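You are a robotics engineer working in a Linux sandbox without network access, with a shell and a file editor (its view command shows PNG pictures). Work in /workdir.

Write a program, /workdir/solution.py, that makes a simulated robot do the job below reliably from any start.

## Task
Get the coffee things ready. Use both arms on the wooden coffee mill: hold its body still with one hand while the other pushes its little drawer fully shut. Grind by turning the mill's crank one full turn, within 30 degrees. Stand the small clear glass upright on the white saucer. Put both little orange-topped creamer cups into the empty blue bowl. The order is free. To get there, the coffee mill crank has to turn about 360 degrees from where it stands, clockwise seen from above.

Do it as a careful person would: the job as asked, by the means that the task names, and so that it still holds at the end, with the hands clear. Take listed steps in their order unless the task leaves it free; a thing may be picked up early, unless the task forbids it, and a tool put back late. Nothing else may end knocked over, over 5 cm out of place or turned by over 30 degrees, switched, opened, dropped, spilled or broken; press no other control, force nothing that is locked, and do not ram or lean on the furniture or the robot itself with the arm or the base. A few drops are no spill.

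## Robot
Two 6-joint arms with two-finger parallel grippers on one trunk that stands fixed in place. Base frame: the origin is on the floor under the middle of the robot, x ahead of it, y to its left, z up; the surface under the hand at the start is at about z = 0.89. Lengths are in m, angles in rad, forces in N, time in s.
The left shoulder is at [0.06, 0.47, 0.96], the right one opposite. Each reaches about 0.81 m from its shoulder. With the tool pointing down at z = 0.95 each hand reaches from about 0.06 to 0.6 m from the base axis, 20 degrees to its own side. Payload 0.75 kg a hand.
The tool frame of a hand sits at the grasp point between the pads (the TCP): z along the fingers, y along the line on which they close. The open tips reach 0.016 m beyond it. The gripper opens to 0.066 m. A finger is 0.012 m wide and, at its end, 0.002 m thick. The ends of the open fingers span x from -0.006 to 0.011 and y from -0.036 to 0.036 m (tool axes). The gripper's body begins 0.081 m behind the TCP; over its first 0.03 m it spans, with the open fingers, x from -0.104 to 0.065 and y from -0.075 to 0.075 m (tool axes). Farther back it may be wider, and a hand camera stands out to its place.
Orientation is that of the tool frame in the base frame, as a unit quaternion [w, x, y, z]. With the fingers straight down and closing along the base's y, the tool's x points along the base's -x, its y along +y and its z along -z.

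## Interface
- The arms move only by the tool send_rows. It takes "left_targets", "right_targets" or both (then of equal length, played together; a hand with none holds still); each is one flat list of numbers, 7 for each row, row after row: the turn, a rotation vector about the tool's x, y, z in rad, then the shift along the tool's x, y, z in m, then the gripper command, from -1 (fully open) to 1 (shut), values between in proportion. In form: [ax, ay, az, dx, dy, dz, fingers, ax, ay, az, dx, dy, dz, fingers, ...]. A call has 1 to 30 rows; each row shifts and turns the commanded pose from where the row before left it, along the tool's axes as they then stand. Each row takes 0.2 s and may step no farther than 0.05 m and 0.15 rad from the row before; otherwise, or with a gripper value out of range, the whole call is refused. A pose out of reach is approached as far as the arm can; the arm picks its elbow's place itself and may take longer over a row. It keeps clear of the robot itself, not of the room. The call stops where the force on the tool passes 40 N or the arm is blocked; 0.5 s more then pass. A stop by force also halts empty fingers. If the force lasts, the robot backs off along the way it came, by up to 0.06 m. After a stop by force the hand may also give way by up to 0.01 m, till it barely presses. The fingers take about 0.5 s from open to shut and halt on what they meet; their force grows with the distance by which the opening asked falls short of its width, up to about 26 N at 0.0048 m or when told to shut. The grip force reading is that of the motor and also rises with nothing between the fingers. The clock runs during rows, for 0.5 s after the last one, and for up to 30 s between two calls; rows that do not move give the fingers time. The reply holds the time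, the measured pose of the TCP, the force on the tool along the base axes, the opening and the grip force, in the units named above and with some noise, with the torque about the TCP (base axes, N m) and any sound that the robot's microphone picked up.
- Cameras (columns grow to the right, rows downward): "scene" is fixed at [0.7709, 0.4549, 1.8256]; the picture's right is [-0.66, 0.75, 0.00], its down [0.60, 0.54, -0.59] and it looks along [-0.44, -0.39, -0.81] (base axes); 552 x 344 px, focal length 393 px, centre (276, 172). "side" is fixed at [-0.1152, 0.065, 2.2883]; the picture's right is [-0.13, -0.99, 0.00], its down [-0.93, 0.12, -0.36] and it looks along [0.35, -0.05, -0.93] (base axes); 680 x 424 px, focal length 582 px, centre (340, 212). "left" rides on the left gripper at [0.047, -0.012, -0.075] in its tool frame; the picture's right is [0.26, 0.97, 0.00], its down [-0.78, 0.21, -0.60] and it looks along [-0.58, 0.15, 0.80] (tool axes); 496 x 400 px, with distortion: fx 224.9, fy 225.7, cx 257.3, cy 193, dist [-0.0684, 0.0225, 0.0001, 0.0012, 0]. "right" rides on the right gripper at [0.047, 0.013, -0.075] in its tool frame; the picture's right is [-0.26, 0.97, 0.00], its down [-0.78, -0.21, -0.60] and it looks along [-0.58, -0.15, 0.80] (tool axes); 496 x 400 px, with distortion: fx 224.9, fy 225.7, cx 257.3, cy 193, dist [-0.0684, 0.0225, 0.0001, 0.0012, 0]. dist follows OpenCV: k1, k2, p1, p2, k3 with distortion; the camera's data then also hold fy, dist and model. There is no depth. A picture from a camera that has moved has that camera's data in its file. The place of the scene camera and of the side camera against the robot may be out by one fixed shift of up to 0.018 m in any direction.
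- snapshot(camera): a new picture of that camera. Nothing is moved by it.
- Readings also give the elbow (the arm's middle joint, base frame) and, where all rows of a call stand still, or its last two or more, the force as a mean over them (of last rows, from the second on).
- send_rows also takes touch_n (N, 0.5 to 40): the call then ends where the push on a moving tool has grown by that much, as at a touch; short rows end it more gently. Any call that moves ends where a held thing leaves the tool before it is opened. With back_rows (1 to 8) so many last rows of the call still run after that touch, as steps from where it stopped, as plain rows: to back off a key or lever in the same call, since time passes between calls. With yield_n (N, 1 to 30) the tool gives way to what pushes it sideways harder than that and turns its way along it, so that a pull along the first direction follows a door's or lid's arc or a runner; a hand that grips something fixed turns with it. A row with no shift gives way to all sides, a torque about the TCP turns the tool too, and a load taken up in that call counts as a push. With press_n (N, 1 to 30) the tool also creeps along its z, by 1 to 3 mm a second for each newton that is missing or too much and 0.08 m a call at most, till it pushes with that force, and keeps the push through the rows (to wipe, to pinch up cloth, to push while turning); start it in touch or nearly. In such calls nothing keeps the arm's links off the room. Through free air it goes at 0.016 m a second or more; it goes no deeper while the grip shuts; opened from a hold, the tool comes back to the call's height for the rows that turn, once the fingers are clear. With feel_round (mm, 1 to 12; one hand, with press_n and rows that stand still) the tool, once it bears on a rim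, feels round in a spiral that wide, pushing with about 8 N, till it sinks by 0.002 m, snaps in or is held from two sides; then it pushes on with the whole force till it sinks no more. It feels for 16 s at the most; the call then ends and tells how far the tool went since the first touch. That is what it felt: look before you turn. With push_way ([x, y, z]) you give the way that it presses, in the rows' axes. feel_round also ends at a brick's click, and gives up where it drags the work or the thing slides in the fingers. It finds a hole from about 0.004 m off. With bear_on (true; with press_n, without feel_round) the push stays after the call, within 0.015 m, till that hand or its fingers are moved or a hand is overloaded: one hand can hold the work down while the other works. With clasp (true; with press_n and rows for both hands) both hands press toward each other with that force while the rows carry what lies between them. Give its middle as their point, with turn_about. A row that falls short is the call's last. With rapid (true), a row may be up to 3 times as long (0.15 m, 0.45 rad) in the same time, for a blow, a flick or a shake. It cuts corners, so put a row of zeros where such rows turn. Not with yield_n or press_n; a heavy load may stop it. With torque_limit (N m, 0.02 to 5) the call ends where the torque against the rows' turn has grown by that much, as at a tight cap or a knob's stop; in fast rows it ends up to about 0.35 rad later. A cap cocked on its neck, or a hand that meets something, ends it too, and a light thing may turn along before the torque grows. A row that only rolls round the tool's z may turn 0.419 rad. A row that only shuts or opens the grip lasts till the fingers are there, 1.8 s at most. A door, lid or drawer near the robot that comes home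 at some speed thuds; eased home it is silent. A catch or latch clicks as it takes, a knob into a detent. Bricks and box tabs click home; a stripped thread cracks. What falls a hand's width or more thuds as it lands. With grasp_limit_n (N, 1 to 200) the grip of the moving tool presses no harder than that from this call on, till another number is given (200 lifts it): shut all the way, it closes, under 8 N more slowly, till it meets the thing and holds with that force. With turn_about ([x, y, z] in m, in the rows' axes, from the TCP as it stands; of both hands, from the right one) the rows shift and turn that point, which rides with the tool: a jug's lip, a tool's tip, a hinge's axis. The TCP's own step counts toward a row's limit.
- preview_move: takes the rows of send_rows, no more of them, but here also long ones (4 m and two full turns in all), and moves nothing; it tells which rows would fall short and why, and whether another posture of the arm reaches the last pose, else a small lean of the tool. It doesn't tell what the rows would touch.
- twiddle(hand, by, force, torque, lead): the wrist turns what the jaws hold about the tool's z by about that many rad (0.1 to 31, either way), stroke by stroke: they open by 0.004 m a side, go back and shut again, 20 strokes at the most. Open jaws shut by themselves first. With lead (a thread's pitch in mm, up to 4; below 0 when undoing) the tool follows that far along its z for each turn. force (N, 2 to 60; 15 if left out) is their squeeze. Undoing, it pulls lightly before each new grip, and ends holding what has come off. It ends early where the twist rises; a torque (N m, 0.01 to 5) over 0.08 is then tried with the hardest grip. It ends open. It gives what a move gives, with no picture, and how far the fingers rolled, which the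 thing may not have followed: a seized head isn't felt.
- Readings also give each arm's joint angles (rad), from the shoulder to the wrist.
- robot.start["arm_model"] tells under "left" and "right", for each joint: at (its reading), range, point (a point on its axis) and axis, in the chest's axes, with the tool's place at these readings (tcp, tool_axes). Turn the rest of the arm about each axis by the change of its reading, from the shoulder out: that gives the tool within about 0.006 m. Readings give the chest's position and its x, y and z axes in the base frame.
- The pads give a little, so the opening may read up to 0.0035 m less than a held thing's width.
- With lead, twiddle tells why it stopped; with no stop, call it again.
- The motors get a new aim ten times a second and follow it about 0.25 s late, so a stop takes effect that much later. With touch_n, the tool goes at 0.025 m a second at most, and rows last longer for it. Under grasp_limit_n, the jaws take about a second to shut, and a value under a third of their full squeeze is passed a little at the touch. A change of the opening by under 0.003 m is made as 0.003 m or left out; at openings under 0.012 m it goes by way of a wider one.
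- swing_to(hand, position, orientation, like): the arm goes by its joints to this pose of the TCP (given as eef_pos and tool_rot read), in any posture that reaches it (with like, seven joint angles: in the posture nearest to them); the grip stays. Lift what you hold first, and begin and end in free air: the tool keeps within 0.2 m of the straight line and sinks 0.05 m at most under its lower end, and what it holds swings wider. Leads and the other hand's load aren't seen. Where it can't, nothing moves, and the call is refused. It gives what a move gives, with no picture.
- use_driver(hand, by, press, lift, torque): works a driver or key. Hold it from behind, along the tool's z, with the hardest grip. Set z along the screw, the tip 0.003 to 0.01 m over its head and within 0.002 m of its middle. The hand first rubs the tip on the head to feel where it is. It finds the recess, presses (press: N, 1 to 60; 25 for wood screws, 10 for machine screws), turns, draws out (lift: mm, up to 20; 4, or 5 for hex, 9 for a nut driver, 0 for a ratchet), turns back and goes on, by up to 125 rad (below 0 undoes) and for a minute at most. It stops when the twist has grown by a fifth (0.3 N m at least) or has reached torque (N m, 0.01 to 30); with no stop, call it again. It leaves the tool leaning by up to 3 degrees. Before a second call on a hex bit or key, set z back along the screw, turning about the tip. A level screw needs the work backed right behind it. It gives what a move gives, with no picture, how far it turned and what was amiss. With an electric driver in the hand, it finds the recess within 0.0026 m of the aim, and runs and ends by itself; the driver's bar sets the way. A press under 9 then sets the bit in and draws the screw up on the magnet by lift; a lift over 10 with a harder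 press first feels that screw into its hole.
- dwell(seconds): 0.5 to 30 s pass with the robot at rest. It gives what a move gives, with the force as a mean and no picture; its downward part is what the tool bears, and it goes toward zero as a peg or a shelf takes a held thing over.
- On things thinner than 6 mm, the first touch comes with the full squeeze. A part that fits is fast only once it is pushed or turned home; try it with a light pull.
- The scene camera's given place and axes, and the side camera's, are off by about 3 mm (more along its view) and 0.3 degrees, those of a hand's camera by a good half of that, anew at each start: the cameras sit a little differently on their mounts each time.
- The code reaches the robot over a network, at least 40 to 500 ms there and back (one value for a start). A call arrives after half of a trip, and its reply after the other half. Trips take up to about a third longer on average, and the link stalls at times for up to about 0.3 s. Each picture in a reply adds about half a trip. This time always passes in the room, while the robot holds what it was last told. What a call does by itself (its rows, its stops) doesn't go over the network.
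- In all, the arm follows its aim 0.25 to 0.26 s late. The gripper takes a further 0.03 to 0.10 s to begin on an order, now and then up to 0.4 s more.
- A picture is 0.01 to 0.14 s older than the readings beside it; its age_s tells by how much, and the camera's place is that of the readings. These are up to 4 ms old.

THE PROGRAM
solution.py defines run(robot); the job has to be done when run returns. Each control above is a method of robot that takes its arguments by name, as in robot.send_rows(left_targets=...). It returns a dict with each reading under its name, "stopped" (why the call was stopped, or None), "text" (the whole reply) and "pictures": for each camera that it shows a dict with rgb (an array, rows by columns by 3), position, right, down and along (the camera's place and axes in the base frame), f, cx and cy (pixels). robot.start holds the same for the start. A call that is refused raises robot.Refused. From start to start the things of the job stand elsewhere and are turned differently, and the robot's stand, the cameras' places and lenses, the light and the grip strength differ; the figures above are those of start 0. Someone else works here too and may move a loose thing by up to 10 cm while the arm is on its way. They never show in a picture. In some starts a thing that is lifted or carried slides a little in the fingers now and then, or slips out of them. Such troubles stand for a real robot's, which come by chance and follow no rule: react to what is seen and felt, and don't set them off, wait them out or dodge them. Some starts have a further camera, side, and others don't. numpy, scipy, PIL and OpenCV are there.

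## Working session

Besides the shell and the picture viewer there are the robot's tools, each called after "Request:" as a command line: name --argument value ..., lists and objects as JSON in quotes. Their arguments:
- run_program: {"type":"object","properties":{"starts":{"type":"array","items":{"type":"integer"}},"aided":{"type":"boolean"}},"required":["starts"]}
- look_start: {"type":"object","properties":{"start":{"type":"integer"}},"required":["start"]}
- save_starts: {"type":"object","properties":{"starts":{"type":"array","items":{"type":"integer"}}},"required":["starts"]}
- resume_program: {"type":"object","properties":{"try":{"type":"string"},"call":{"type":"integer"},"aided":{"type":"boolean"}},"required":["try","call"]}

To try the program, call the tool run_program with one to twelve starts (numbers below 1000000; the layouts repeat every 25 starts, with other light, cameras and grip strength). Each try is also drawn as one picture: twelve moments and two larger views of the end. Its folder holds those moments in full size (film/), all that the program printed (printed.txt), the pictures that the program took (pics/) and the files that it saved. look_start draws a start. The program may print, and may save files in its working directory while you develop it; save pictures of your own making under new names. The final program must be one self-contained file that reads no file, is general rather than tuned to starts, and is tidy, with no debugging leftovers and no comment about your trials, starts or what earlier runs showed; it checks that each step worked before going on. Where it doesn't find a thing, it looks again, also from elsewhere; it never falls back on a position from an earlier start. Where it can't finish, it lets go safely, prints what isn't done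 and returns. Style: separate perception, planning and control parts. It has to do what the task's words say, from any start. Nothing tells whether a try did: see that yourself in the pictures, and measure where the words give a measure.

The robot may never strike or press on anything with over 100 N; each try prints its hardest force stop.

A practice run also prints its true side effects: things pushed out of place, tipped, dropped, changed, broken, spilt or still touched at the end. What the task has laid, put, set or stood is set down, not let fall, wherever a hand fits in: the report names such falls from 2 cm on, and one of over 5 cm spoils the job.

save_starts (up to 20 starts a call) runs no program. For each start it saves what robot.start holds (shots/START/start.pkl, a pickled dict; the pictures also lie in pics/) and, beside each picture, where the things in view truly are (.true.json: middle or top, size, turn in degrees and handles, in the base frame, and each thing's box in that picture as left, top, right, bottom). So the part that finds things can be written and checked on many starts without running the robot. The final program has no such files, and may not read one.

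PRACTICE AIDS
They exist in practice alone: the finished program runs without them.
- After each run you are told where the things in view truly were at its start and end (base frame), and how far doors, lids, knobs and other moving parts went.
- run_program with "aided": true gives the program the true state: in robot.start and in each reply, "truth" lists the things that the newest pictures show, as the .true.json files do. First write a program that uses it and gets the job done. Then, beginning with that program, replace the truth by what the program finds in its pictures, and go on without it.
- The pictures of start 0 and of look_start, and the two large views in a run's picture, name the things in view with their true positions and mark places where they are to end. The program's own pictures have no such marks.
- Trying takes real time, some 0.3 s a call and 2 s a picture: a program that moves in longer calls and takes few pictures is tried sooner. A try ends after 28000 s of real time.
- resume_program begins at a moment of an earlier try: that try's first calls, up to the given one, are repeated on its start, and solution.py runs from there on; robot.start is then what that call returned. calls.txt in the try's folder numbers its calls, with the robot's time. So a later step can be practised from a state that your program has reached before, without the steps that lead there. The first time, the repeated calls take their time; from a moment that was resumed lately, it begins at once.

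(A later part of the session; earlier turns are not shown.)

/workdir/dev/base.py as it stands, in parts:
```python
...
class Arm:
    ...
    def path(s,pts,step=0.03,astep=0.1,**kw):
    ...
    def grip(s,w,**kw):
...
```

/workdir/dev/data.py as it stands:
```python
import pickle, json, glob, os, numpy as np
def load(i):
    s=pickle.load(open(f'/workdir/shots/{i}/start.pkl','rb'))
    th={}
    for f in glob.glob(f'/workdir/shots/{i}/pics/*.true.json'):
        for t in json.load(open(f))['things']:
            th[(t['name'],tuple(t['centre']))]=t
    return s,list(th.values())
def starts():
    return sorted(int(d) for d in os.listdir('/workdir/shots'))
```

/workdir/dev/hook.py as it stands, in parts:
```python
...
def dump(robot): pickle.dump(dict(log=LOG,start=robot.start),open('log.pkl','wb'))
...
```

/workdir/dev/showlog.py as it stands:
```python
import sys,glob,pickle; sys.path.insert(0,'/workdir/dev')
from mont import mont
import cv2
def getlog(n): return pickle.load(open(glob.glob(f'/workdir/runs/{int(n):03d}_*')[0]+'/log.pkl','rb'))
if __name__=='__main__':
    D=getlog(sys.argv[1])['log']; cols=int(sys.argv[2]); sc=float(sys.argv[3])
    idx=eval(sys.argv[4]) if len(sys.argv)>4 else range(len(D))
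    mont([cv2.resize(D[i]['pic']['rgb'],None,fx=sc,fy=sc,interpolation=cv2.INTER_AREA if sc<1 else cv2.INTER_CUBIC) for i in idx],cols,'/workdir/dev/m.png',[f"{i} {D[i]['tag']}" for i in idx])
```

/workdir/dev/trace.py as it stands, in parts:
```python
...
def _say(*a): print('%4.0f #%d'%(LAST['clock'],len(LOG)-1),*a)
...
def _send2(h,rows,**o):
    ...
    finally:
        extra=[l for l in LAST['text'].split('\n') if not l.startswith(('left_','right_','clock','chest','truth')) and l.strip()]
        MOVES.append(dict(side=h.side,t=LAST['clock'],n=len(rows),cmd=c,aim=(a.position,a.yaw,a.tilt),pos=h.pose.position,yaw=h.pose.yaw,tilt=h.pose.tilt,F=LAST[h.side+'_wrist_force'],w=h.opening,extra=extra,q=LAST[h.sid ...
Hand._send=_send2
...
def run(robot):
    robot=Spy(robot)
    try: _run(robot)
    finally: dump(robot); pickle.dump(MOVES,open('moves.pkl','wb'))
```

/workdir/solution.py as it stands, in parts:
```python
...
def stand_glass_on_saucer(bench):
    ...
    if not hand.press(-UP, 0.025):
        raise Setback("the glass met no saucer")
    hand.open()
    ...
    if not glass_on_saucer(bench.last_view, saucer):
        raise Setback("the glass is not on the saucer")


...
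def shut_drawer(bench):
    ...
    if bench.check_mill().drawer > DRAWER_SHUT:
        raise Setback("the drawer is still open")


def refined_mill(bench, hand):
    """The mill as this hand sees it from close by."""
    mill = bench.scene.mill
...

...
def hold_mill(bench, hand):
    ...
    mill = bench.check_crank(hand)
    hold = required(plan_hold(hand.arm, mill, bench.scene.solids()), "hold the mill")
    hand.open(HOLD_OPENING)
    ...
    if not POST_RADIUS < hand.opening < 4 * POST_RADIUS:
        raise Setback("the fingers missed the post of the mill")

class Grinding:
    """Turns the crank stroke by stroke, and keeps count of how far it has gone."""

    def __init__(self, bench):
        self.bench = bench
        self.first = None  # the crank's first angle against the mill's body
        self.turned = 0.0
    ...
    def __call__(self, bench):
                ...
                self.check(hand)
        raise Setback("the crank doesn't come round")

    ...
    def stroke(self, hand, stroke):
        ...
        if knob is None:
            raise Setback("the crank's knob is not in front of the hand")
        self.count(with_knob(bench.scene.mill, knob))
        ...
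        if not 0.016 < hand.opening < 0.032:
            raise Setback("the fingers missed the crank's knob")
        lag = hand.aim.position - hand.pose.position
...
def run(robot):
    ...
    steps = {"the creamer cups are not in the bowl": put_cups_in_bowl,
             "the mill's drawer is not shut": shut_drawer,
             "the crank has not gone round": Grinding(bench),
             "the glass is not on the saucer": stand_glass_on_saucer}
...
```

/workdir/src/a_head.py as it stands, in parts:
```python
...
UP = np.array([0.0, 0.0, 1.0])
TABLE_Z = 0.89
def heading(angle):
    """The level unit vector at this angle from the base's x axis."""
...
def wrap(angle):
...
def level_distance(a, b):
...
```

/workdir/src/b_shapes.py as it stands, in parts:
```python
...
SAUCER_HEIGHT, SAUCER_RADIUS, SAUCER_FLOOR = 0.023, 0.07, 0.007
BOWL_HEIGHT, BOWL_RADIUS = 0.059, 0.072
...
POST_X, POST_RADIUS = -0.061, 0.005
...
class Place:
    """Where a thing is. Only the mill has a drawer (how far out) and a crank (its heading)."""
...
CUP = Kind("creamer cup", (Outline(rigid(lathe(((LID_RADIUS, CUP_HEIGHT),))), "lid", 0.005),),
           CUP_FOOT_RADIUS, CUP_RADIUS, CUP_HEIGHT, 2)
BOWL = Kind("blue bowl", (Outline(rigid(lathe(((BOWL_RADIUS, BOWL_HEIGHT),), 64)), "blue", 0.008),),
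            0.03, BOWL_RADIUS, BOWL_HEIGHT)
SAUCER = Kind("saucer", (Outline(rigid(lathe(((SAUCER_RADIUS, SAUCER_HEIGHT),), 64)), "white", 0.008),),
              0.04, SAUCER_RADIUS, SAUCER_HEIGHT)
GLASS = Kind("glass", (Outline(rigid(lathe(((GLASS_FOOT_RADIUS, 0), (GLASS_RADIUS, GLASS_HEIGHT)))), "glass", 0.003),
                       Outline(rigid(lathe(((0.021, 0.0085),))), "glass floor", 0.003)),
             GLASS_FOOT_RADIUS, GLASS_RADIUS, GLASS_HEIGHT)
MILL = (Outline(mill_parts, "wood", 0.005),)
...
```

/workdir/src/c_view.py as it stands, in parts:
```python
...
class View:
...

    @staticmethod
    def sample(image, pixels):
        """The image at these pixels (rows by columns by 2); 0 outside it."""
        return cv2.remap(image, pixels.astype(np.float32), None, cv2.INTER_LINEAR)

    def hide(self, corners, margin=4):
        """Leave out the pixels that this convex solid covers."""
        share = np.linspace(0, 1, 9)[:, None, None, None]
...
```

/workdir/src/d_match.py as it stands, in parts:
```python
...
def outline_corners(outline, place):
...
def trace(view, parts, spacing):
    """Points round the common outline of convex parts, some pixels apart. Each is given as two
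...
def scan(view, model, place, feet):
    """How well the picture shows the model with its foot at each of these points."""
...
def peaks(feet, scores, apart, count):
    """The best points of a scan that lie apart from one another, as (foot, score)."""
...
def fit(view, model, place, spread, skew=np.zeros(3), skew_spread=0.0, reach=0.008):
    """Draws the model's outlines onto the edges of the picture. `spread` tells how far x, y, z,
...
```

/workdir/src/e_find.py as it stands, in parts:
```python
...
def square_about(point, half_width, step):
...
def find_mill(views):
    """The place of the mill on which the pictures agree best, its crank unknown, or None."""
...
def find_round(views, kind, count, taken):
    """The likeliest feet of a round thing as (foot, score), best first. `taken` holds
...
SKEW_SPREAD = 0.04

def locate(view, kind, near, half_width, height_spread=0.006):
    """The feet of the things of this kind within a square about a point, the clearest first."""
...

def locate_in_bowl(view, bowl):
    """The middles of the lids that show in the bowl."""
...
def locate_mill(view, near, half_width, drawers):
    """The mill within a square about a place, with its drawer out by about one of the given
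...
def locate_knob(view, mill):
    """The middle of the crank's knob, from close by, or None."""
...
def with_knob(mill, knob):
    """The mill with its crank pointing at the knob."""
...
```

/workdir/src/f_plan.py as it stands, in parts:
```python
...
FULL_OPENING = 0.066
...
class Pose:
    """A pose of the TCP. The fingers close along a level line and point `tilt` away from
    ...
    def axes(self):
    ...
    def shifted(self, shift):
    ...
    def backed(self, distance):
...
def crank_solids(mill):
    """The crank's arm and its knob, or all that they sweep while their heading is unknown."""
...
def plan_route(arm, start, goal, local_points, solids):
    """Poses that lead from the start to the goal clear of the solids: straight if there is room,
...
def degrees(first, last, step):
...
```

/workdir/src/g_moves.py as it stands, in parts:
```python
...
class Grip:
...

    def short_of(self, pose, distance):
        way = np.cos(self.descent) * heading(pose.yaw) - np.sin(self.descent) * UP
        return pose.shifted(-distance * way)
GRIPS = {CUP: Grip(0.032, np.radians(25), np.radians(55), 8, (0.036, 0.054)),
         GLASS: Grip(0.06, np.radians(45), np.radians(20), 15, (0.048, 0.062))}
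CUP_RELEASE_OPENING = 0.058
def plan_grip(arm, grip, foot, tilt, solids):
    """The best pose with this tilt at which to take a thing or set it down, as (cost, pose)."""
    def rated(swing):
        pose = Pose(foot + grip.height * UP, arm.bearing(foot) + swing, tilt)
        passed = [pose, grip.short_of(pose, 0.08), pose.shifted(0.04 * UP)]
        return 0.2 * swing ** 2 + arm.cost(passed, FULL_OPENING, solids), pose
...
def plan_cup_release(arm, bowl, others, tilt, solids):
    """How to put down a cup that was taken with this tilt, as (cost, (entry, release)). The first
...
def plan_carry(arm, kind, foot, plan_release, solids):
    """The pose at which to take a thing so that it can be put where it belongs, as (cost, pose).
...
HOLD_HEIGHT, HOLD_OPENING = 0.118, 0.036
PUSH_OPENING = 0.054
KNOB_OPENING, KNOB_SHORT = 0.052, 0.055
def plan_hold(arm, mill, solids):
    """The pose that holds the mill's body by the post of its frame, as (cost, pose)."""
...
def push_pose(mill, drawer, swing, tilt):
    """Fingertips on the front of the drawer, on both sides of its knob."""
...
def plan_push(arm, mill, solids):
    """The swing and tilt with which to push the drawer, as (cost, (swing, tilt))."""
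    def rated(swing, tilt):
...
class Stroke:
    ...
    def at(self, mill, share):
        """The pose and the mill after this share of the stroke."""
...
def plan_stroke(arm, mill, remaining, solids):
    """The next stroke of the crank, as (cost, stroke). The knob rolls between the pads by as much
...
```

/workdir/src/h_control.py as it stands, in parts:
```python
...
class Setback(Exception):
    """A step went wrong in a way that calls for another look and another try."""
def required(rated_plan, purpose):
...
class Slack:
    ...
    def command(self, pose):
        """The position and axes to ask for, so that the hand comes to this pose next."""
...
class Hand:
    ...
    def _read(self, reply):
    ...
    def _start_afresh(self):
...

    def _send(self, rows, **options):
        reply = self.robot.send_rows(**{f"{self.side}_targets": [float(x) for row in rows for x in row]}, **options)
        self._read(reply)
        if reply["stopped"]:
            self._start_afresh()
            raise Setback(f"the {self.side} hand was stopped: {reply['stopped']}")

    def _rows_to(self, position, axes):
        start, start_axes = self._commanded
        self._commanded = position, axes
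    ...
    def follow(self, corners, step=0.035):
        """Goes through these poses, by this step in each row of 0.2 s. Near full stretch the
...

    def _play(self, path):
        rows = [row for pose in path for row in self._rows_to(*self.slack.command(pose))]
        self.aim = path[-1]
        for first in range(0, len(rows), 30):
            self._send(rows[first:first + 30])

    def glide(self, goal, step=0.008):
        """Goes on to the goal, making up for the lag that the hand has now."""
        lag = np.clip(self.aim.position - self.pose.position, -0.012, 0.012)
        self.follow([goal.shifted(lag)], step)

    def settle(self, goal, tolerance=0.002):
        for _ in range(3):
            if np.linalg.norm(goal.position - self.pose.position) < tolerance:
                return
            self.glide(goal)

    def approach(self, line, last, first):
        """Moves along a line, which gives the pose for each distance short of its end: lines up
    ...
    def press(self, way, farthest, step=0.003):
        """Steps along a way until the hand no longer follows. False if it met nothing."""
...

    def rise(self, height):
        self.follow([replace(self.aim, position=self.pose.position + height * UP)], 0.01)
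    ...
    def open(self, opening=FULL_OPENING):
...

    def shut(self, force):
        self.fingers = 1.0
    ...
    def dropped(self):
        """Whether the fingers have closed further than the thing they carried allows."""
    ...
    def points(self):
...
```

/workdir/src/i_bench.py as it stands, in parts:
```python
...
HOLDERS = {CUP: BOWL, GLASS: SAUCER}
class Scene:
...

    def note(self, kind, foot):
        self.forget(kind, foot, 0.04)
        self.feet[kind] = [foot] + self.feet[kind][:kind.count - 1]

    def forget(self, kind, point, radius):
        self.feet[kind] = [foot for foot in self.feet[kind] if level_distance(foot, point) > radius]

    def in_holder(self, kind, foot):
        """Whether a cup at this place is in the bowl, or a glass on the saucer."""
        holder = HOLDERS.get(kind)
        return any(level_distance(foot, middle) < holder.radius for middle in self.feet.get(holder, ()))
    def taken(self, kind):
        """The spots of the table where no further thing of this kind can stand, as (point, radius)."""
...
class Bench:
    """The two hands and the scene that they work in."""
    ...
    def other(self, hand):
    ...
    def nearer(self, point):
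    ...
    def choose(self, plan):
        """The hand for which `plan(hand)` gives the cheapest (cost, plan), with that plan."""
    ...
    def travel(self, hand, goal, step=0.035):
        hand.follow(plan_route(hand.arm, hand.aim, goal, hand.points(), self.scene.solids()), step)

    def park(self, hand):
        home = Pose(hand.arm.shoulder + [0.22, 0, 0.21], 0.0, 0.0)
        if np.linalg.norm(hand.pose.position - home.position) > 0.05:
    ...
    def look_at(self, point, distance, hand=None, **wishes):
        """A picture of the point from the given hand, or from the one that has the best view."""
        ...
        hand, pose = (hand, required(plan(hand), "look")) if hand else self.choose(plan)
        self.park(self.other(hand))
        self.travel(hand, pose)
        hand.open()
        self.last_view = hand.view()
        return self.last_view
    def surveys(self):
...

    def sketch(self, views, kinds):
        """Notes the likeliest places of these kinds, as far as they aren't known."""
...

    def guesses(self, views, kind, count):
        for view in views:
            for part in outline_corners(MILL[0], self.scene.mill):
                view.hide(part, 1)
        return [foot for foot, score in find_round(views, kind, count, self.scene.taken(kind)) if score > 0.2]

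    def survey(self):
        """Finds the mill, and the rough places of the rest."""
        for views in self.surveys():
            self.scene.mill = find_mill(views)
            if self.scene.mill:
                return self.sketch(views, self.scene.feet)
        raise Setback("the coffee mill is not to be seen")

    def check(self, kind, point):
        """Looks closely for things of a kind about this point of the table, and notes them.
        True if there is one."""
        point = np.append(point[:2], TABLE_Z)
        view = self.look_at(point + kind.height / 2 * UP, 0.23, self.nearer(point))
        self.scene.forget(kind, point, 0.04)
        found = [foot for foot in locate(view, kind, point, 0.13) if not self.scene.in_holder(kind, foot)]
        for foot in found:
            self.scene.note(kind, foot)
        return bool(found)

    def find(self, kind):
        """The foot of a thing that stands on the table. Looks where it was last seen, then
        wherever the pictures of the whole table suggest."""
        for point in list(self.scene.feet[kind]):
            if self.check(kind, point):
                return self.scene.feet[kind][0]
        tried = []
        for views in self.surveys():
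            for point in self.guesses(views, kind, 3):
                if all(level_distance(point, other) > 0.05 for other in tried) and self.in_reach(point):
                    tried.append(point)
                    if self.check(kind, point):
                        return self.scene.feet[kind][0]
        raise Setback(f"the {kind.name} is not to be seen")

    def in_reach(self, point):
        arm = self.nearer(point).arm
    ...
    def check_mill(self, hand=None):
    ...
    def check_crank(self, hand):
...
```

```bash
cd /workdir/dev && head -12 ../runs/014_start0/printed.txt; cat > mv.py <<'P'
import sys,glob,pickle,numpy as np
np.set_printoptions(precision=3,suppress=True,linewidth=200)
M=pickle.load(open(glob.glob(f'/workdir/runs/{int(sys.argv[1]):03d}_*{sys.argv[4] if len(sys.argv)>4 else ""}')[0]+'/moves.pkl','rb'))
for m in M:
    if float(sys.argv[2])<=m['t']<=float(sys.argv[3]):
        print(m['side'][0],'%.0f'%m['t'],m['n'],m['pos']-[0,0,.89],'err',((m['pos']-m['aim'][0])*1e3).round().astype(int),'lead',((m['cmd']-m['aim'][0])*1e3).round().astype(int),'y%.0f/%.0f t%.0f/%.0f'%tuple(np.degrees([m['yaw'],m['aim'][1],m['tilt'],m['aim'][2]])),'s%.3f'%m['stretch'],'F%.0f'%np.linalg.norm(m['F']),'w%.3f'%m['w'],' '.join(m['extra'])[:150])
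P
python mv.py 14 0 84; python showlog.py 14 4 0.8 "[3,4,5,6,7,8,9,10,11,18]"
```

```text
   8 #2 blue bowl [[0, 1, -2]]
   8 #2 inbowl 0
  13 #3 creamer cup [[-2, -3, 0], [0, -3, 0]]
  17 #4 creamer cup []
Setback: the creamer cup is no longer in front of the hand
  28 #5 blue bowl [[0, 0, -2]]
  28 #5 inbowl 0
  32 #6 creamer cup [[-1, -2, 3], [177, 4, 5]]
  37 #7 creamer cup []
Setback: the creamer cup is no longer in front of the hand
Not done: the creamer cups are not in the bowl
  52 #8 mill ([-6, 7, 5], 'yaw 121 dr 59.4/60.0')
l 7 10 [0.55  0.274 0.168] err [-3  4  1] lead [1 0 3] y-40/-40 t19/20 s0.546 F18 w0.066 left joints allow a turn about the tool's z of: [2.618, -3.316]
l 8 1 [0.551 0.272 0.169] err [-1  3  1] lead [1 0 3] y-40/-40 t20/20 s0.547 F19 w0.066 left joints allow a turn about the tool's z of: [2.618, -3.316]
l 12 9 [0.293 0.37  0.156] err [ 2 -2 -3] lead [-3  1  0] y-39/-39 t20/20 s0.334 F10 w0.066 left joints allow a turn about the tool's z of: [2.618, -3.316]
l 13 1 [0.292 0.371 0.156] err [ 1 -2 -3] lead [-3  1  0] y-39/-39 t20/20 s0.333 F11 w0.066 left joints allow a turn about the tool's z of: [2.618, -3.316]
l 15 1 [0.292 0.371 0.156] err [ 0 -2 -3] lead [-3  1  0] y-39/-39 t20/20 s0.333 F10 w0.066 left joints allow a turn about the tool's z of: [2.618, -3.316]
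l 17 5 [0.369 0.27  0.098] err [-1  3  0] lead [ 2 -1  1] y-33/-33 t22/22 s0.361 F11 w0.066 left joints allow a turn about the tool's z of: [2.967, -2.967]
l 19 1 [0.37  0.269 0.098] err [0 2 0] lead [ 2 -1  1] y-33/-33 t22/22 s0.363 F10 w0.066 left joints allow a turn about the tool's z of: [2.967, -2.967]
l 22 6 [0.355 0.281 0.148] err [ 1  1 -1] lead [ 0  0 10] y-33/-33 t22/22 s0.380 F8 w0.066 left joints allow a turn about the tool's z of: [2.967, -2.967]
r 23 1 [ 0.301 -0.47   0.267] err [0 0 0] lead [0 0 0] y0/0 t-1/-1 s0.465 F1 w0.066 right joints allow a turn about the tool's z of: [2.967, -2.967]
r 25 6 [ 0.302 -0.47   0.322] err [1 0 0] lead [2 0 1] y0/0 t-0/-1 s0.513 F18 w0.066 right joints allow a turn about the tool's z of: [2.967, -2.967]
l 27 6 [0.536 0.257 0.169] err [-2  0  1] lead [ 1 -1  3] y-42/-42 t20/20 s0.539 F18 w0.066 left joints allow a turn about the tool's z of: [2.618, -3.316]
l 28 1 [0.538 0.257 0.17 ] err [-1  0  2] lead [ 1 -1  3] y-42/-42 t20/20 s0.541 F16 w0.066 left joints allow a turn about the tool's z of: [2.618, -3.316]
l 31 6 [0.353 0.263 0.157] err [ 0  4 -2] lead [-3  2  4] y-53/-53 t20/20 s0.404 F13 w0.066 left joints allow a turn about the tool's z of: [2.618, -3.316]
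l 32 1 [0.351 0.263 0.156] err [-1  4 -3] lead [-3  2  4] y-53/-53 t19/20 s0.403 F14 w0.066 left joints allow a turn about the tool's z of: [2.618, -3.316]
l 35 1 [0.351 0.263 0.156] err [-2  4 -3] lead [-3  2  4] y-53/-53 t19/20 s0.403 F11 w0.066 left joints allow a turn about the tool's z of: [2.618, -3.316]
l 37 7 [0.445 0.273 0.102] err [-1  1  0] lead [ 2 -1  2] y-11/-11 t22/22 s0.420 F12 w0.066 left joints allow a turn about the tool's z of: [3.491, -2.618]
l 39 1 [0.447 0.273 0.102] err [0 1 0] lead [ 2 -1  2] y-11/-11 t22/22 s0.421 F11 w0.066 left joints allow a turn about the tool's z of: [3.491, -2.618]
l 41 6 [0.428 0.277 0.152] err [ 1  1 -1] lead [ 0  0 13] y-11/-11 t23/22 s0.434 F9 w0.066 left joints allow a turn about the tool's z of: [3.491, -2.618]
r 42 1 [ 0.302 -0.47   0.324] err [ 1 -1  2] lead [2 0 1] y0/0 t-0/-1 s0.514 F5 w0.066 right joints allow a turn about the tool's z of: [2.967, -2.967]
r 44 6 [ 0.303 -0.47   0.349] err [  0   0 -30] lead [2 0 0] y0/0 t-0/-1 s0.537 F18 w0.066 right hand out of reach, approached as far as the arm can: row 4 (row 4: joint 5 at its end (1 is at the shoulder); short by 0.01 m and 0.0 rad) right
l 47 8 [0.283 0.468 0.278] err [ 3 -3 -2] lead [-2  0  6] y-0/0 t0/0 s0.464 F6 w0.066 left joints allow a turn about the tool's z of: [2.967, -2.967]
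r 51 15 [ 0.302 -0.009  0.185] err [  1  -4 -32] lead [0 1 3] y32/32 t40/40 s0.495 F17 w0.066 right joints allow a turn about the tool's z of: [2.094, -3.84]
r 52 1 [ 0.302 -0.008  0.185] err [  1  -3 -32] lead [0 1 3] y32/32 t40/40 s0.495 F16 w0.066 right joints allow a turn about the tool's z of: [2.094, -3.84]
r 56 5 [ 0.32  -0.081  0.19 ] err [ -1   0 -32] lead [-3 -4  8] y64/63 t39/40 s0.439 F16 w0.066 right joints allow a turn about the tool's z of: [3.316, -2.793]
r 58 1 [ 0.32  -0.082  0.189] err [ -1  -2 -33] lead [-3 -4  8] y63/63 t39/40 s0.438 F9 w0.066 right joints allow a turn about the tool's z of: [3.316, -2.793]
r 60 4 [ 0.357 -0.087  0.303] err [ -1   0 -34] lead [1 1 2] y60/60 t49/50 s0.494 F18 w0.066 right joints allow a turn about the tool's z of: [3.316, -2.793]
r 62 1 [ 0.358 -0.087  0.303] err [ -1   0 -33] lead [1 1 2] y61/60 t50/50 s0.494 F17 w0.066 right joints allow a turn about the tool's z of: [3.316, -2.793]
r 64 1 [ 0.358 -0.087  0.304] err [  0   0 -33] lead [1 1 2] y60/60 t50/50 s0.494 F13 w0.036 right joints allow a turn about the tool's z of: [3.316, -2.793]
r 67 9 [ 0.505 -0.116  0.121] err [  0   0 -29] lead [1 0 4] y113/113 t69/70 s0.562 F26 w0.036 right joints allow a turn about the tool's z of: [4.712, -1.222]
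r 69 2 [ 0.513 -0.121  0.124] err [  0   0 -29] lead [0 0 4] y113/113 t69/70 s0.569 F28 w0.036 right joints allow a turn about the tool's z of: [4.712, -1.222]
r 70 1 [ 0.513 -0.121  0.125] err [  0   0 -29] lead [0 0 4] y113/113 t69/70 s0.569 F26 w0.036 right joints allow a turn about the tool's z of: [4.712, -1.222]
r 72 1 [ 0.513 -0.121  0.125] err [  1  -1 -28] lead [-1  0  8] y113/113 t69/70 s0.570 F10 w0.036 right joints allow a turn about the tool's z of: [4.712, -1.222]
r 73 3 [ 0.507 -0.108  0.118] err [  1  -3 -29] lead [-4 -1 21] y113/113 t69/70 s0.566 F31 w0.036 right joints allow a turn about the tool's z of: [4.712, -1.222]
r 75 3 [ 0.5   -0.09   0.115] err [  1  -3 -26] lead [-1 -1  3] y113/113 t69/70 s0.566 F10 w0.036 right joints allow a turn about the tool's z of: [4.712, -1.222]
r 77 3 [ 0.495 -0.075  0.104] err [  3  -3 -32] lead [-1  0 -1] y113/113 t69/70 s0.565 F10 w0.036 right joints allow a turn about the tool's z of: [4.712, -1.222]
r 78 3 [ 0.499 -0.073  0.094] err [ 14 -16 -36] lead [-1 -1  0] y111/113 t69/70 s0.561 F17 w0.036 right joints allow a turn about the tool's z of: [4.712, -1.222]
r 79 1 [ 0.499 -0.073  0.093] err [ 14 -16 -33] lead [-1 -1 -1] y111/113 t69/70 s0.562 F14 w0.036 right joints allow a turn about the tool's z of: [4.712, -1.222]
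r 81 1 [ 0.499 -0.073  0.092] err [ 14 -16 -32] lead [-1 -1 -1] y111/113 t69/70 s0.561 F14 w0.036 right joints allow a turn about the tool's z of: [4.712, -1.222]
r 83 1 [ 0.497 -0.072  0.089] err [ 12 -15 -34] lead [-1 -1 -1] y111/113 t69/70 s0.560 F10 w0.000 right joints allow a turn about the tool's z of: [4.712, -1.222]
l 84 1 [0.28  0.469 0.283] err [ 0 -1  3] lead [-2  0  6] y-0/0 t1/0 s0.466 F3 w0.066 left joints allow a turn about the tool's z of: [2.967, -2.967]
```

View /workdir/dev/m.png

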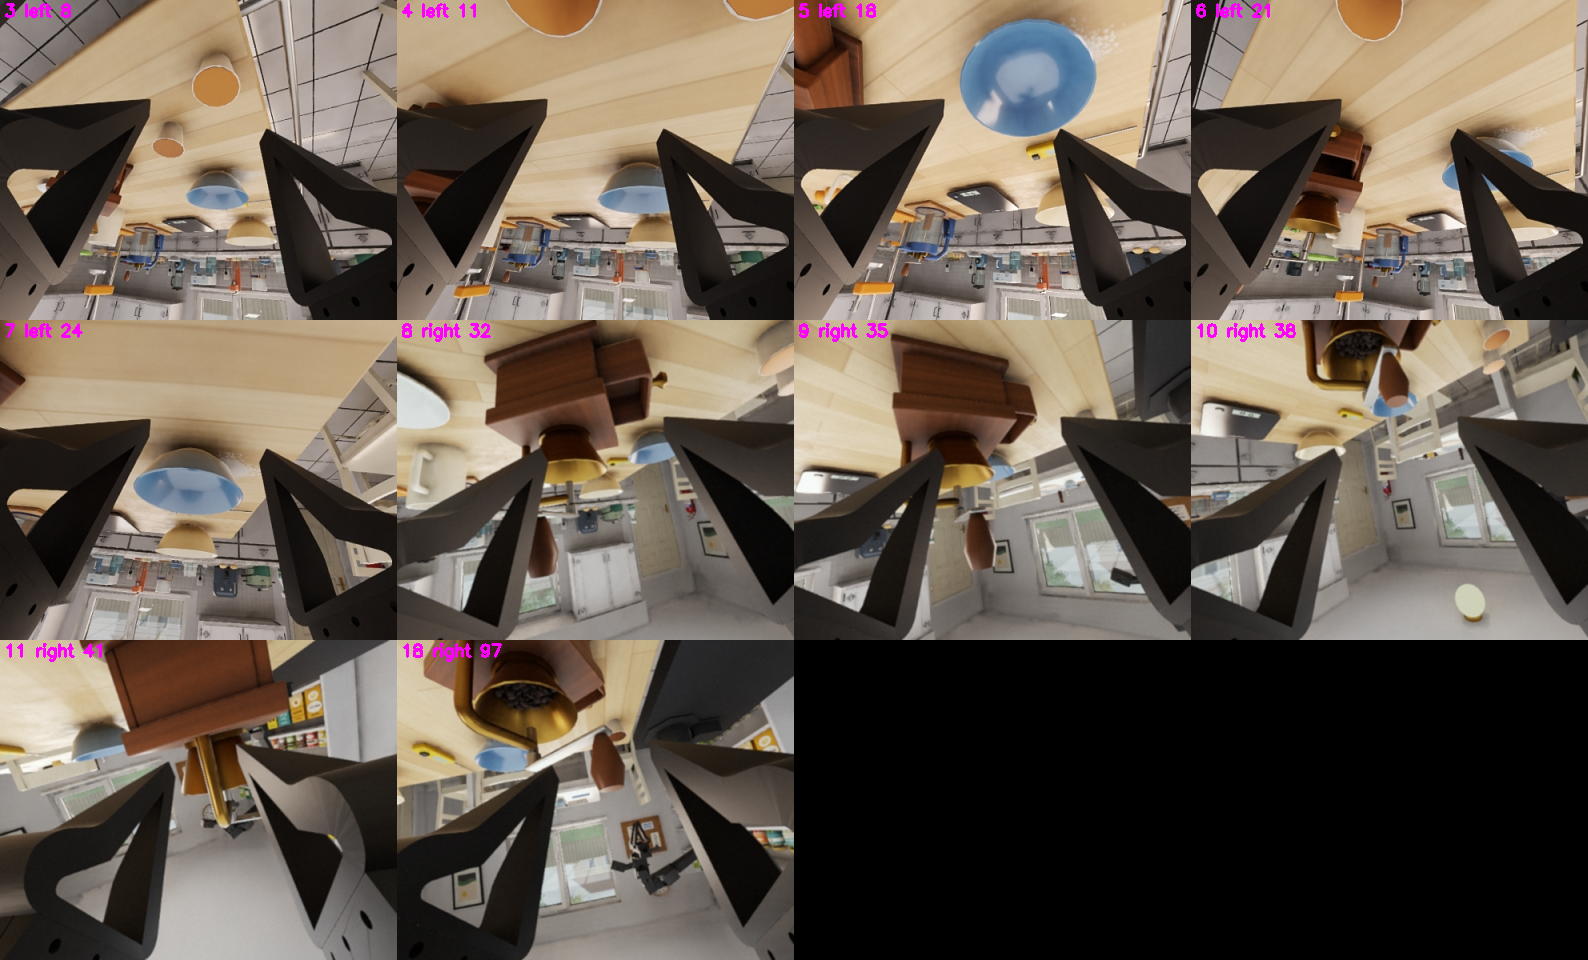

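```bash
cd /workdir/dev && python - <<'P'
import pickle
M=pickle.load(open('/workdir/runs/014_start0/moves.pkl','rb'))
for m in M:
    x=[l for l in m['extra'] if 'joints allow' not in l]
    if x: print(m['t'],m['side'],x,m['q'])
from lib import *
print([k for k in getlog(14)['log'][9]['r']])
P
```

```text
44.2 right ['right hand out of reach, approached as far as the arm can: row 4 (row 4: joint 5 at its end (1 is at the shoulder); short by 0.01 m and 0.0 rad)'] [0.0, -0.201, 0.0, 1.155, 0.0, 2.19, -0.003]
173.6 left ['stopped in row 1 (right hand): the held thing left the tool; the commanded pose is now the measured one'] [-0.002, -0.393, 0.0, 1.592, 0.0, 1.95, 0.0]
['stopped', 'text', 'clock', 'left_eef_pos', 'left_tool_rot', 'left_wrist_force', 'left_moment', 'left_gripper_width', 'left_grip_force', 'left_joint angles', 'left_elbow', 'right_eef_pos', 'right_tool_rot', 'right_wrist_force', 'right_moment', 'right_gripper_width', 'right_grip_force', 'right_joint angles', 'right_elbow', 'chest position', 'chest axes', 'truth', "left joints allow a turn about the tool's z of", 'left_mean force', 'right_mean force', "right joints allow a turn about the tool's z of", 'right hand out of reach, approached as far as the arm can']
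```

```bash
cd /workdir && python - <<'P'
s=open('src/h_control.py').read()
a=s.index('    def _send('); b=s.index('    def _rows_to(')
s=s[:a]+'''    def _send(self, rows, **options):
        reply = self.robot.send_rows(**{f"{self.side}_targets": [float(x) for row in rows for x in row]}, **options)
        self._read(reply)
        if reply["stopped"] or "out of reach" in reply["text"]:
            self._start_afresh()
        if reply["stopped"]:
            raise Setback(f"the {self.side} hand was stopped: {reply['stopped']}")

'''+s[b:]
a=s.index('    def _play('); b=s.index('    def glide(')
s=s[:a]+'''    def _play(self, path):
        rows = []
        for pose in path:
            self.aim = pose
            rows += self._rows_to(*self.slack.command(pose))
            if len(rows) > 26 or pose is path[-1]:
                self._send(rows)
                rows = []

    def make_up_drift(self, goal):
        """In free air a hand rests far from its aim only if the robot has changed its command."""
        drift, twist = self.pose.position - self.aim.position, self.axes @ self.aim.axes.T
        if np.linalg.norm(drift) > 0.013 or Rotation.from_matrix(twist).magnitude() > 0.05:
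            self._commanded = self._commanded[0] + drift, twist @ self._commanded[1]
            self.follow([goal])

'''+s[b:]
a=s.index('    def rise('); b=s.index('    def shut(')
s=s[:a]+'''    def shift(self, *shifts):
        """Moves by each shift in turn from where the hand is, so that it stops pressing first."""
        here = replace(self.aim, position=self.pose.position)
        self.follow([here.shifted(total) for total in np.cumsum(shifts, axis=0)], 0.012)

    def open(self, opening=FULL_OPENING):
        fingers = float(np.clip(1 - 2 * opening / FULL_OPENING, -1, 1))
        self.load = None
        if fingers == self.fingers:
            return
        self.fingers = fingers
        try:
            self._send([[0] * 6 + [fingers]])
        except Setback:
            self._send([[0] * 6 + [fingers]])

    def let_go(self, opening):
        """Opens, and draws back along the fingers."""
        self.open(opening)
        self.shift(0.005 * UP, -0.06 * self.aim.axes[:, 2])

'''+s[b:]
open('src/h_control.py','w').write(s)

s=open('src/e_find.py').read()
a=s.index('def locate(view'); b=s.index('def locate_in_bowl(')
s=s[:a]+'''def locate(view, kind, near, half_width, least_seen=0.5):
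    """The feet of the things of this kind within a square about a point, the clearest first."""
    feet = square_about(near, half_width, min(0.004, half_width / 10))
    found = []
    for foot, score in peaks(feet, scan(view, kind.model, Place(near), feet), 1.4 * kind.radius, kind.count + 1):
        if score > 0.6 * least_seen:
            fitted = fit(view, kind.model, Place(foot), [0.03, 0.03, 0.006, 0, 0, 0], skew_spread=SKEW_SPREAD)
            if fitted.support > 0.55 and fitted.seen > least_seen:
                found.append(fitted.place.foot)
    return found[:kind.count]


'''+s[b:]
open('src/e_find.py','w').write(s)

s=open('src/g_moves.py').read()
s=s.replace('''    def short_of(self, pose, distance):
''','''    @staticmethod
    def above(pose):
        """Where the hand waits, higher than the thing, before it comes in."""
        return pose.shifted(0.07 * UP - 0.05 * heading(pose.yaw))

    def short_of(self, pose, distance):
''').replace("passed = [pose, grip.short_of(pose, 0.08), pose.shifted(0.04 * UP)]","passed = [pose, grip.short_of(pose, 0.055), grip.above(pose), pose.shifted(0.04 * UP)]")
open('src/g_moves.py','w').write(s)

s=open('src/i_bench.py').read()
a=s.index('    def note('); b=s.index('    def forget(')
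s=s[:a]+'''    def note(self, kind, foot):
        """Notes a thing, in place of the nearest of its kind if all of them are known."""
        self.forget(kind, foot, 0.03)
        others = sorted(self.feet[kind], key=lambda known: -level_distance(known, foot))
        self.feet[kind] = [foot] + others[:kind.count - 1]

    def loose(self, kind):
        return [foot for foot in self.feet[kind] if not self.in_holder(kind, foot)]

'''+s[b:]
s=s.replace('''        hand.follow(plan_route(hand.arm, hand.aim, goal, hand.points(), self.scene.solids()), step)
''','''        hand.follow(plan_route(hand.arm, hand.aim, goal, hand.points(), self.scene.solids()), step)
        hand.make_up_drift(goal)
''')
s=s.replace("Pose(hand.arm.shoulder + [0.22, 0, 0.21], 0.0, 0.0)","Pose(hand.arm.shoulder + [0.24, 0, 0.2], 0.0, 0.1)")
a=s.index('    def sketch('); b=s.index('    def in_reach(')
s=s[:a]+'''    def guesses(self, views, kind, count):
        """The likeliest places of further things of a kind."""
        for view, part in product(views, outline_corners(MILL[0], self.scene.mill)):
            view.hide(part, 1)
        found = find_round(views, kind, count + 3, self.scene.taken(kind))
        return [foot for foot, score in found if score > 0.2 and self.in_reach(foot)][:count]

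    def survey(self):
        """Finds the mill and the rough places of the other things, as far as they aren't known."""
        for views in self.surveys():
            self.scene.mill = self.scene.mill or find_mill(views)
            if self.scene.mill:
                for kind, feet in self.scene.feet.items():
                    if len(feet) < kind.count:
                        feet += self.guesses(views, kind, kind.count - len(feet))
                return
        raise Setback("the coffee mill is not to be seen")

    def check(self, kind, point):
        """Looks closely about a point of the table, and notes the things of a kind that stand
        there. Gives the foot of the nearest, or None."""
        point = np.append(point[:2], TABLE_Z)
        view = self.look_at(point + kind.height / 2 * UP, 0.23, self.nearer(point))
        self.scene.forget(kind, point, 0.03)
        found = [foot for foot in locate(view, kind, point, 0.12) if not self.scene.in_holder(kind, foot)]
        found.sort(key=lambda foot: -level_distance(foot, point))
        for foot in found:
            self.scene.note(kind, foot)
        return found[-1] if found else None

    def places_to_try(self, kind):
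        yield from self.scene.loose(kind)
        tried = []
        for views in self.surveys():
            for point in self.guesses(views, kind, 3):
                if all(level_distance(point, other) > 0.05 for other in tried):
                    tried.append(point)
                    yield point

    def find(self, kind):
        """The foot of a thing that stands on the table. Looks where it was last seen, then
        wherever the pictures of the whole table suggest."""
        for point in self.places_to_try(kind):
            foot = self.check(kind, point)
            if foot is not None and level_distance(foot, point) > 0.04:
                foot = self.check(kind, foot)
            if foot is not None:
                return foot
        raise Setback(f"the {kind.name} is not to be seen")

'''+s[b:]
s=s.replace('''        self.park(self.other(hand))
        self.travel(hand, pose)
        hand.open()
''','''        self.park(self.other(hand))
        self.travel(hand, pose)
        hand.open()
''')
open('src/i_bench.py','w').write(s)
P
cat > src/j_steps.py <<'P'
# ======================================================================================
# The job: the cups and the glass
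# ======================================================================================

class Carry:
    """Takes one thing from the table to its holder."""
    kind = None

    def __init__(self, bench):
        self.bench, self.scene = bench, bench.scene
        self.grip, self.holder = GRIPS[self.kind], HOLDERS[self.kind]
        self.hand = self.grasp = None

    def run(self):
        foot = self.bench.find(self.kind)
        solids = self.scene.solids(without=[foot])
        self.hand, self.grasp = self.bench.choose(
            lambda hand: plan_carry(hand.arm, self.kind, foot, partial(self.plan_release, hand.arm), solids))
        self.bench.park(self.bench.other(self.hand))
        self.hand.open()
        self.bench.travel(self.hand, self.grip.above(self.grasp))
        self.scene.forget(self.kind, foot, 0.03)
        try:
            self.pick_up()
            self.bring()
            self.set_down()
        except Setback:
            self.give_up()
            raise

    def pick_up(self):
        hand = self.hand
        self.aim_anew()
        hand.follow([self.grip.short_of(self.grasp, 0.05)], 0.012)
        self.aim_anew()
        hand.approach(partial(self.grip.short_of, self.grasp), 0, 0.05)
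        hand.shut(self.grip.force)
        if not self.grip.openings[0] < hand.opening < self.grip.openings[1]:
            raise Setback(f"the fingers missed the {self.kind.name}")
        hand.load = self.kind
        hand.shift(0.03 * UP)

    def aim_anew(self):
        seen = locate(self.hand.view(), self.kind, self.grasp.position - self.grip.height * UP, 0.025)
        if not seen:
            raise Setback(f"the {self.kind.name} is no longer in front of the hand")
        self.grasp = replace(self.grasp, position=seen[0] + self.grip.height * UP)

    def bring(self):
        """Brings the thing to just short of the holder, and sees from there where that is."""
        for _ in range(3):
            known = self.scene.feet[self.holder][0]
            self.bench.travel(self.hand, self.hover(known), 0.02)
            seen = locate(self.hand.view(), self.holder, known, 0.12, least_seen=0.2)
            if not seen:
                break
            self.scene.note(self.holder, seen[0])
            if level_distance(seen[0], known) < 0.02:
                return
        raise Setback(f"the {self.holder.name} is not where it was")

    def release(self):
        return required(self.plan_release(self.hand.arm, self.grasp.tilt), f"set the {self.kind.name} down")

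    def give_up(self):
        """Puts the thing back if it is still held, and gets clear."""
        hand = self.hand
        if hand.load and not hand.dropped():
            hand.shift(0.02 * UP)
            self.bench.travel(hand, self.grasp.shifted(0.025 * UP), 0.02)
            hand.glide(self.grasp.shifted(0.008 * UP))
            hand.press(-UP, 0.025)
        hand.open()
        hand.shift(self.grip.short_of(hand.aim, 0.04).position - hand.aim.position, 0.06 * UP)


class CupCarry(Carry):
    kind = CUP

    def __init__(self, bench, inside):
        super().__init__(bench)
        self.offsets = [foot - self.scene.feet[BOWL][0] for foot in inside]

    def plan_release(self, arm, tilt):
        bowl = self.scene.feet[BOWL][0]
        inside = [bowl + offset for offset in self.offsets]
        return plan_cup_release(arm, bowl, inside, tilt, self.scene.solids(without=[bowl] + inside))

    def hover(self, bowl):
        entry = self.release()[0]
        return replace(entry, position=bowl - 0.045 * heading(entry.yaw) + (BOWL_HEIGHT + 0.018 + self.grip.height) * UP)

    def set_down(self):
        hand = self.hand
        entry, release = self.release()
        hand.follow([entry.shifted((hand.aim.position[2] - entry.position[2]) * UP), entry.shifted(0.02 * UP)], 0.012)
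        hand.glide(entry)
        hand.glide(release)
        hand.open(CUP_RELEASE_OPENING)
        hand.shift(0.05 * UP, -0.03 * hand.aim.axes[:, 2])


class GlassCarry(Carry):
    kind = GLASS

    def plan_release(self, arm, tilt):
        saucer = self.scene.feet[SAUCER][0]
        return plan_grip(arm, self.grip, saucer + SAUCER_FLOOR * UP, tilt, self.scene.solids(without=[saucer]))

    def hover(self, saucer):
        release = self.release()
        return release.shifted(0.04 * UP - 0.05 * heading(release.yaw))

    def set_down(self):
        hand, release = self.hand, self.release()
        hand.follow([release.shifted(0.04 * UP), release.shifted(0.022 * UP)], 0.012)
        hand.glide(release.shifted(0.012 * UP))
        if not hand.press(-UP, 0.03):
            raise Setback("the glass met no saucer")
        hand.open()
        self.scene.note(GLASS, release.position - self.grip.height * UP)
        hand.shift(self.grip.short_of(hand.aim, 0.06).position - hand.aim.position, 0.04 * UP)


def cups_in_bowl(bench):
    """Looks into the bowl, and gives the feet of the cups in it."""
    scene = bench.scene
    bowl = bench.find(BOWL)
    inside = locate_in_bowl(bench.last_view, bowl)
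    scene.feet[CUP] = (inside + scene.loose(CUP))[:CUP.count]
    return inside


def put_cups_in_bowl(bench):
    for carries_left in range(CUP.count, -1, -1):
        inside = cups_in_bowl(bench)
        if len(inside) == CUP.count:
            return
        if carries_left:
            CupCarry(bench, inside).run()
    raise Setback("a creamer cup has not stayed in the bowl")


def glass_is_on_saucer(bench):
    saucer = bench.find(SAUCER)
    bench.scene.forget(GLASS, saucer, SAUCER_RADIUS)
    found = locate(bench.last_view, GLASS, saucer + SAUCER_FLOOR * UP, 0.025)
    for foot in found:
        bench.scene.note(GLASS, foot)
    return bool(found)


def stand_glass_on_saucer(bench):
    if not glass_is_on_saucer(bench):
        GlassCarry(bench).run()
        if not glass_is_on_saucer(bench):
            raise Setback("the glass doesn't stand on the saucer")


# ======================================================================================
# The job: the mill
# ======================================================================================

DRAWER_SHUT = 0.003
FULL_TURN, TURN_SLACK = np.radians(354), np.radians(9)


def shut_drawer(bench):
    if bench.check_mill().drawer < DRAWER_SHUT:
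        return
    pusher = bench.nearer(bench.scene.mill.point(0.3, 0, 0))
    holder = bench.other(pusher)
    hold = come_to_post(bench, holder)
    try:
        holder.approach(hold.backed, 0, 0.07)
        holder.press(-UP, 0.025)
        holder.shut(20)
        if not POST_RADIUS < holder.opening < 4 * POST_RADIUS:
            raise Setback("the fingers missed the post of the mill")
        push_drawer(bench, pusher)
    finally:
        holder.let_go(HOLD_OPENING)
    if bench.check_mill().drawer > DRAWER_SHUT:
        raise Setback("the drawer is still open")


def mill_in_front(bench, hand):
    """The mill as this hand sees it from close by."""
    mill = bench.scene.mill
    found = locate_mill(hand.view(), mill, 0.015, [mill.drawer])
    if found is None:
        raise Setback("the coffee mill is no longer in front of the hand")
    return found


def come_to_post(bench, hand):
    """Brings the hand before the post of the mill's frame, and gives the pose that holds it."""
    bench.check_mill(hand)
    hold = required(plan_hold(hand.arm, bench.check_crank(hand), bench.scene.solids()), "hold the mill")
    hand.open(HOLD_OPENING)
    bench.travel(hand, hold.backed(0.07))
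    return replace(hold, position=mill_in_front(bench, hand).point(POST_X, 0, HOLD_HEIGHT))


def push_drawer(bench, hand):
    scene = bench.scene
    way = required(plan_push(hand.arm, scene.mill, scene.solids(mill=False) + crank_solids(scene.mill)), "push the drawer")
    before = scene.mill.drawer + 0.045
    hand.open(PUSH_OPENING)
    bench.travel(hand, push_pose(scene.mill, before, *way))
    mill = mill_in_front(bench, hand)
    try:
        hand.approach(lambda out: push_pose(mill, out, *way), 0.006, before)
        hand.press(-heading(mill.yaw), 0.02)
        scene.mill = replace(scene.mill, drawer=0.0)
    finally:
        hand.shift(0.05 * heading(mill.yaw))


class Grinding:
    """Turns the crank stroke by stroke, and keeps count of how far it has gone."""

    def __init__(self):
        self.first = None  # the crank's first angle against the mill's body
        self.turned = 0.0

    @property
    def remaining(self):
        return FULL_TURN - self.turned

    def count(self, bench, mill):
        angle = mill.crank - mill.yaw
        self.first = angle if self.first is None else self.first
        self.turned += wrap(self.first - angle - self.turned)
        bench.scene.mill = mill

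    def __call__(self, bench):
        hand = bench.nearer(bench.scene.mill.foot)
        for _ in range(3):
            bench.check_mill(hand)
            self.count(bench, bench.check_crank(hand))
            if self.remaining < TURN_SLACK:
                return
            self.go_round(bench, hand)
        raise Setback("the crank doesn't come round")

    def go_round(self, bench, last):
        def plan(hand):
            cost, stroke = plan_stroke(hand.arm, bench.scene.mill, self.remaining, bench.scene.solids(mill=False))
            return cost + 0.4 * (hand is not last), stroke

        for _ in range(12):
            if self.remaining < TURN_SLACK:
                return
            hand, stroke = bench.choose(plan)
            if hand is not last:
                bench.check_mill(hand)
            self.make_stroke(bench, hand, stroke)
            last = hand

    def make_stroke(self, bench, hand, stroke):
        scene = bench.scene
        hand.open(KNOB_OPENING)
        bench.travel(hand, stroke.at(scene.mill, 0)[0].backed(KNOB_SHORT))
        knob = locate_knob(hand.view(), scene.mill)
        if knob is None:
            raise Setback("the crank's knob is not in front of the hand")
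        self.count(bench, with_knob(scene.mill, knob))
        if self.remaining < TURN_SLACK:
            return
        mill = replace(scene.mill, foot=scene.mill.foot + knob - scene.mill.knob())
        stroke = replace(stroke, sweep=min(stroke.sweep, self.remaining))
        try:
            hand.approach(stroke.at(mill, 0)[0].backed, 0, KNOB_SHORT)
            hand.shut(12)
            if not 0.016 < hand.opening < 0.032:
                raise Setback("the fingers missed the crank's knob")
            lag = hand.aim.position - hand.pose.position
            hand.follow([stroke.at(mill, share)[0].shifted(lag) for share in np.linspace(0, 1, 9)[1:]], 0.012)
            self.count(bench, replace(scene.mill, crank=with_knob(mill, hand.pose.position).crank))
        finally:
            hand.let_go(KNOB_OPENING)


# ======================================================================================
# The job as a whole
# ======================================================================================

def attempt(bench, step, tries):
    """Does a step, looking over the table anew after each setback. True if it is done."""
    for _ in range(tries):
        try:
            if not bench.scene.complete():
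                bench.survey()
            step(bench)
            return True
        except Setback as setback:
            print("Setback:", setback)
    return False


def run(robot):
    bench = Bench(robot)
    steps = {"the creamer cups are not in the bowl": put_cups_in_bowl,
             "the mill's drawer is not shut": shut_drawer,
             "the crank has not gone round": Grinding(),
             "the glass is not on the saucer": stand_glass_on_saucer}
    for complaint, step in steps.items():
        if not attempt(bench, step, 3):
            print("Not done:", complaint)
    for hand in bench.hands:
        bench.park(hand)
P
python - <<'P'
s=open('/workdir/src/i_bench.py').read()
s=s.replace('''    def loose(self, kind):''','''    def complete(self):
        return self.mill is not None and all(len(feet) == kind.count for kind, feet in self.feet.items())

    def loose(self, kind):''')
open('/workdir/src/i_bench.py','w').write(s)
s=open('/workdir/dev/trace.py').read()
s=s.replace("if not l.startswith(('left_','right_','clock','chest','truth')) and l.strip()","if not l.startswith(('left_','right_','clock','chest','truth')) and l.strip() and 'joints allow' not in l")
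s=s.replace("        MOVES.append(","        if extra and not LAST['stopped']: _say('   ',str(extra)[:160])\n        MOVES.append(")
s=s.replace("    finally: dump(robot)","    finally: print('\\n'*1+'.'*2000); dump(robot)")
open('/workdir/dev/trace.py','w').write(s)
P
sed -i "s/print('\\\\n'\*1+'.'\*2000); //" dev/trace.py; dev/build.sh hook.py trace.py
```

```text
1740 solution.py
```

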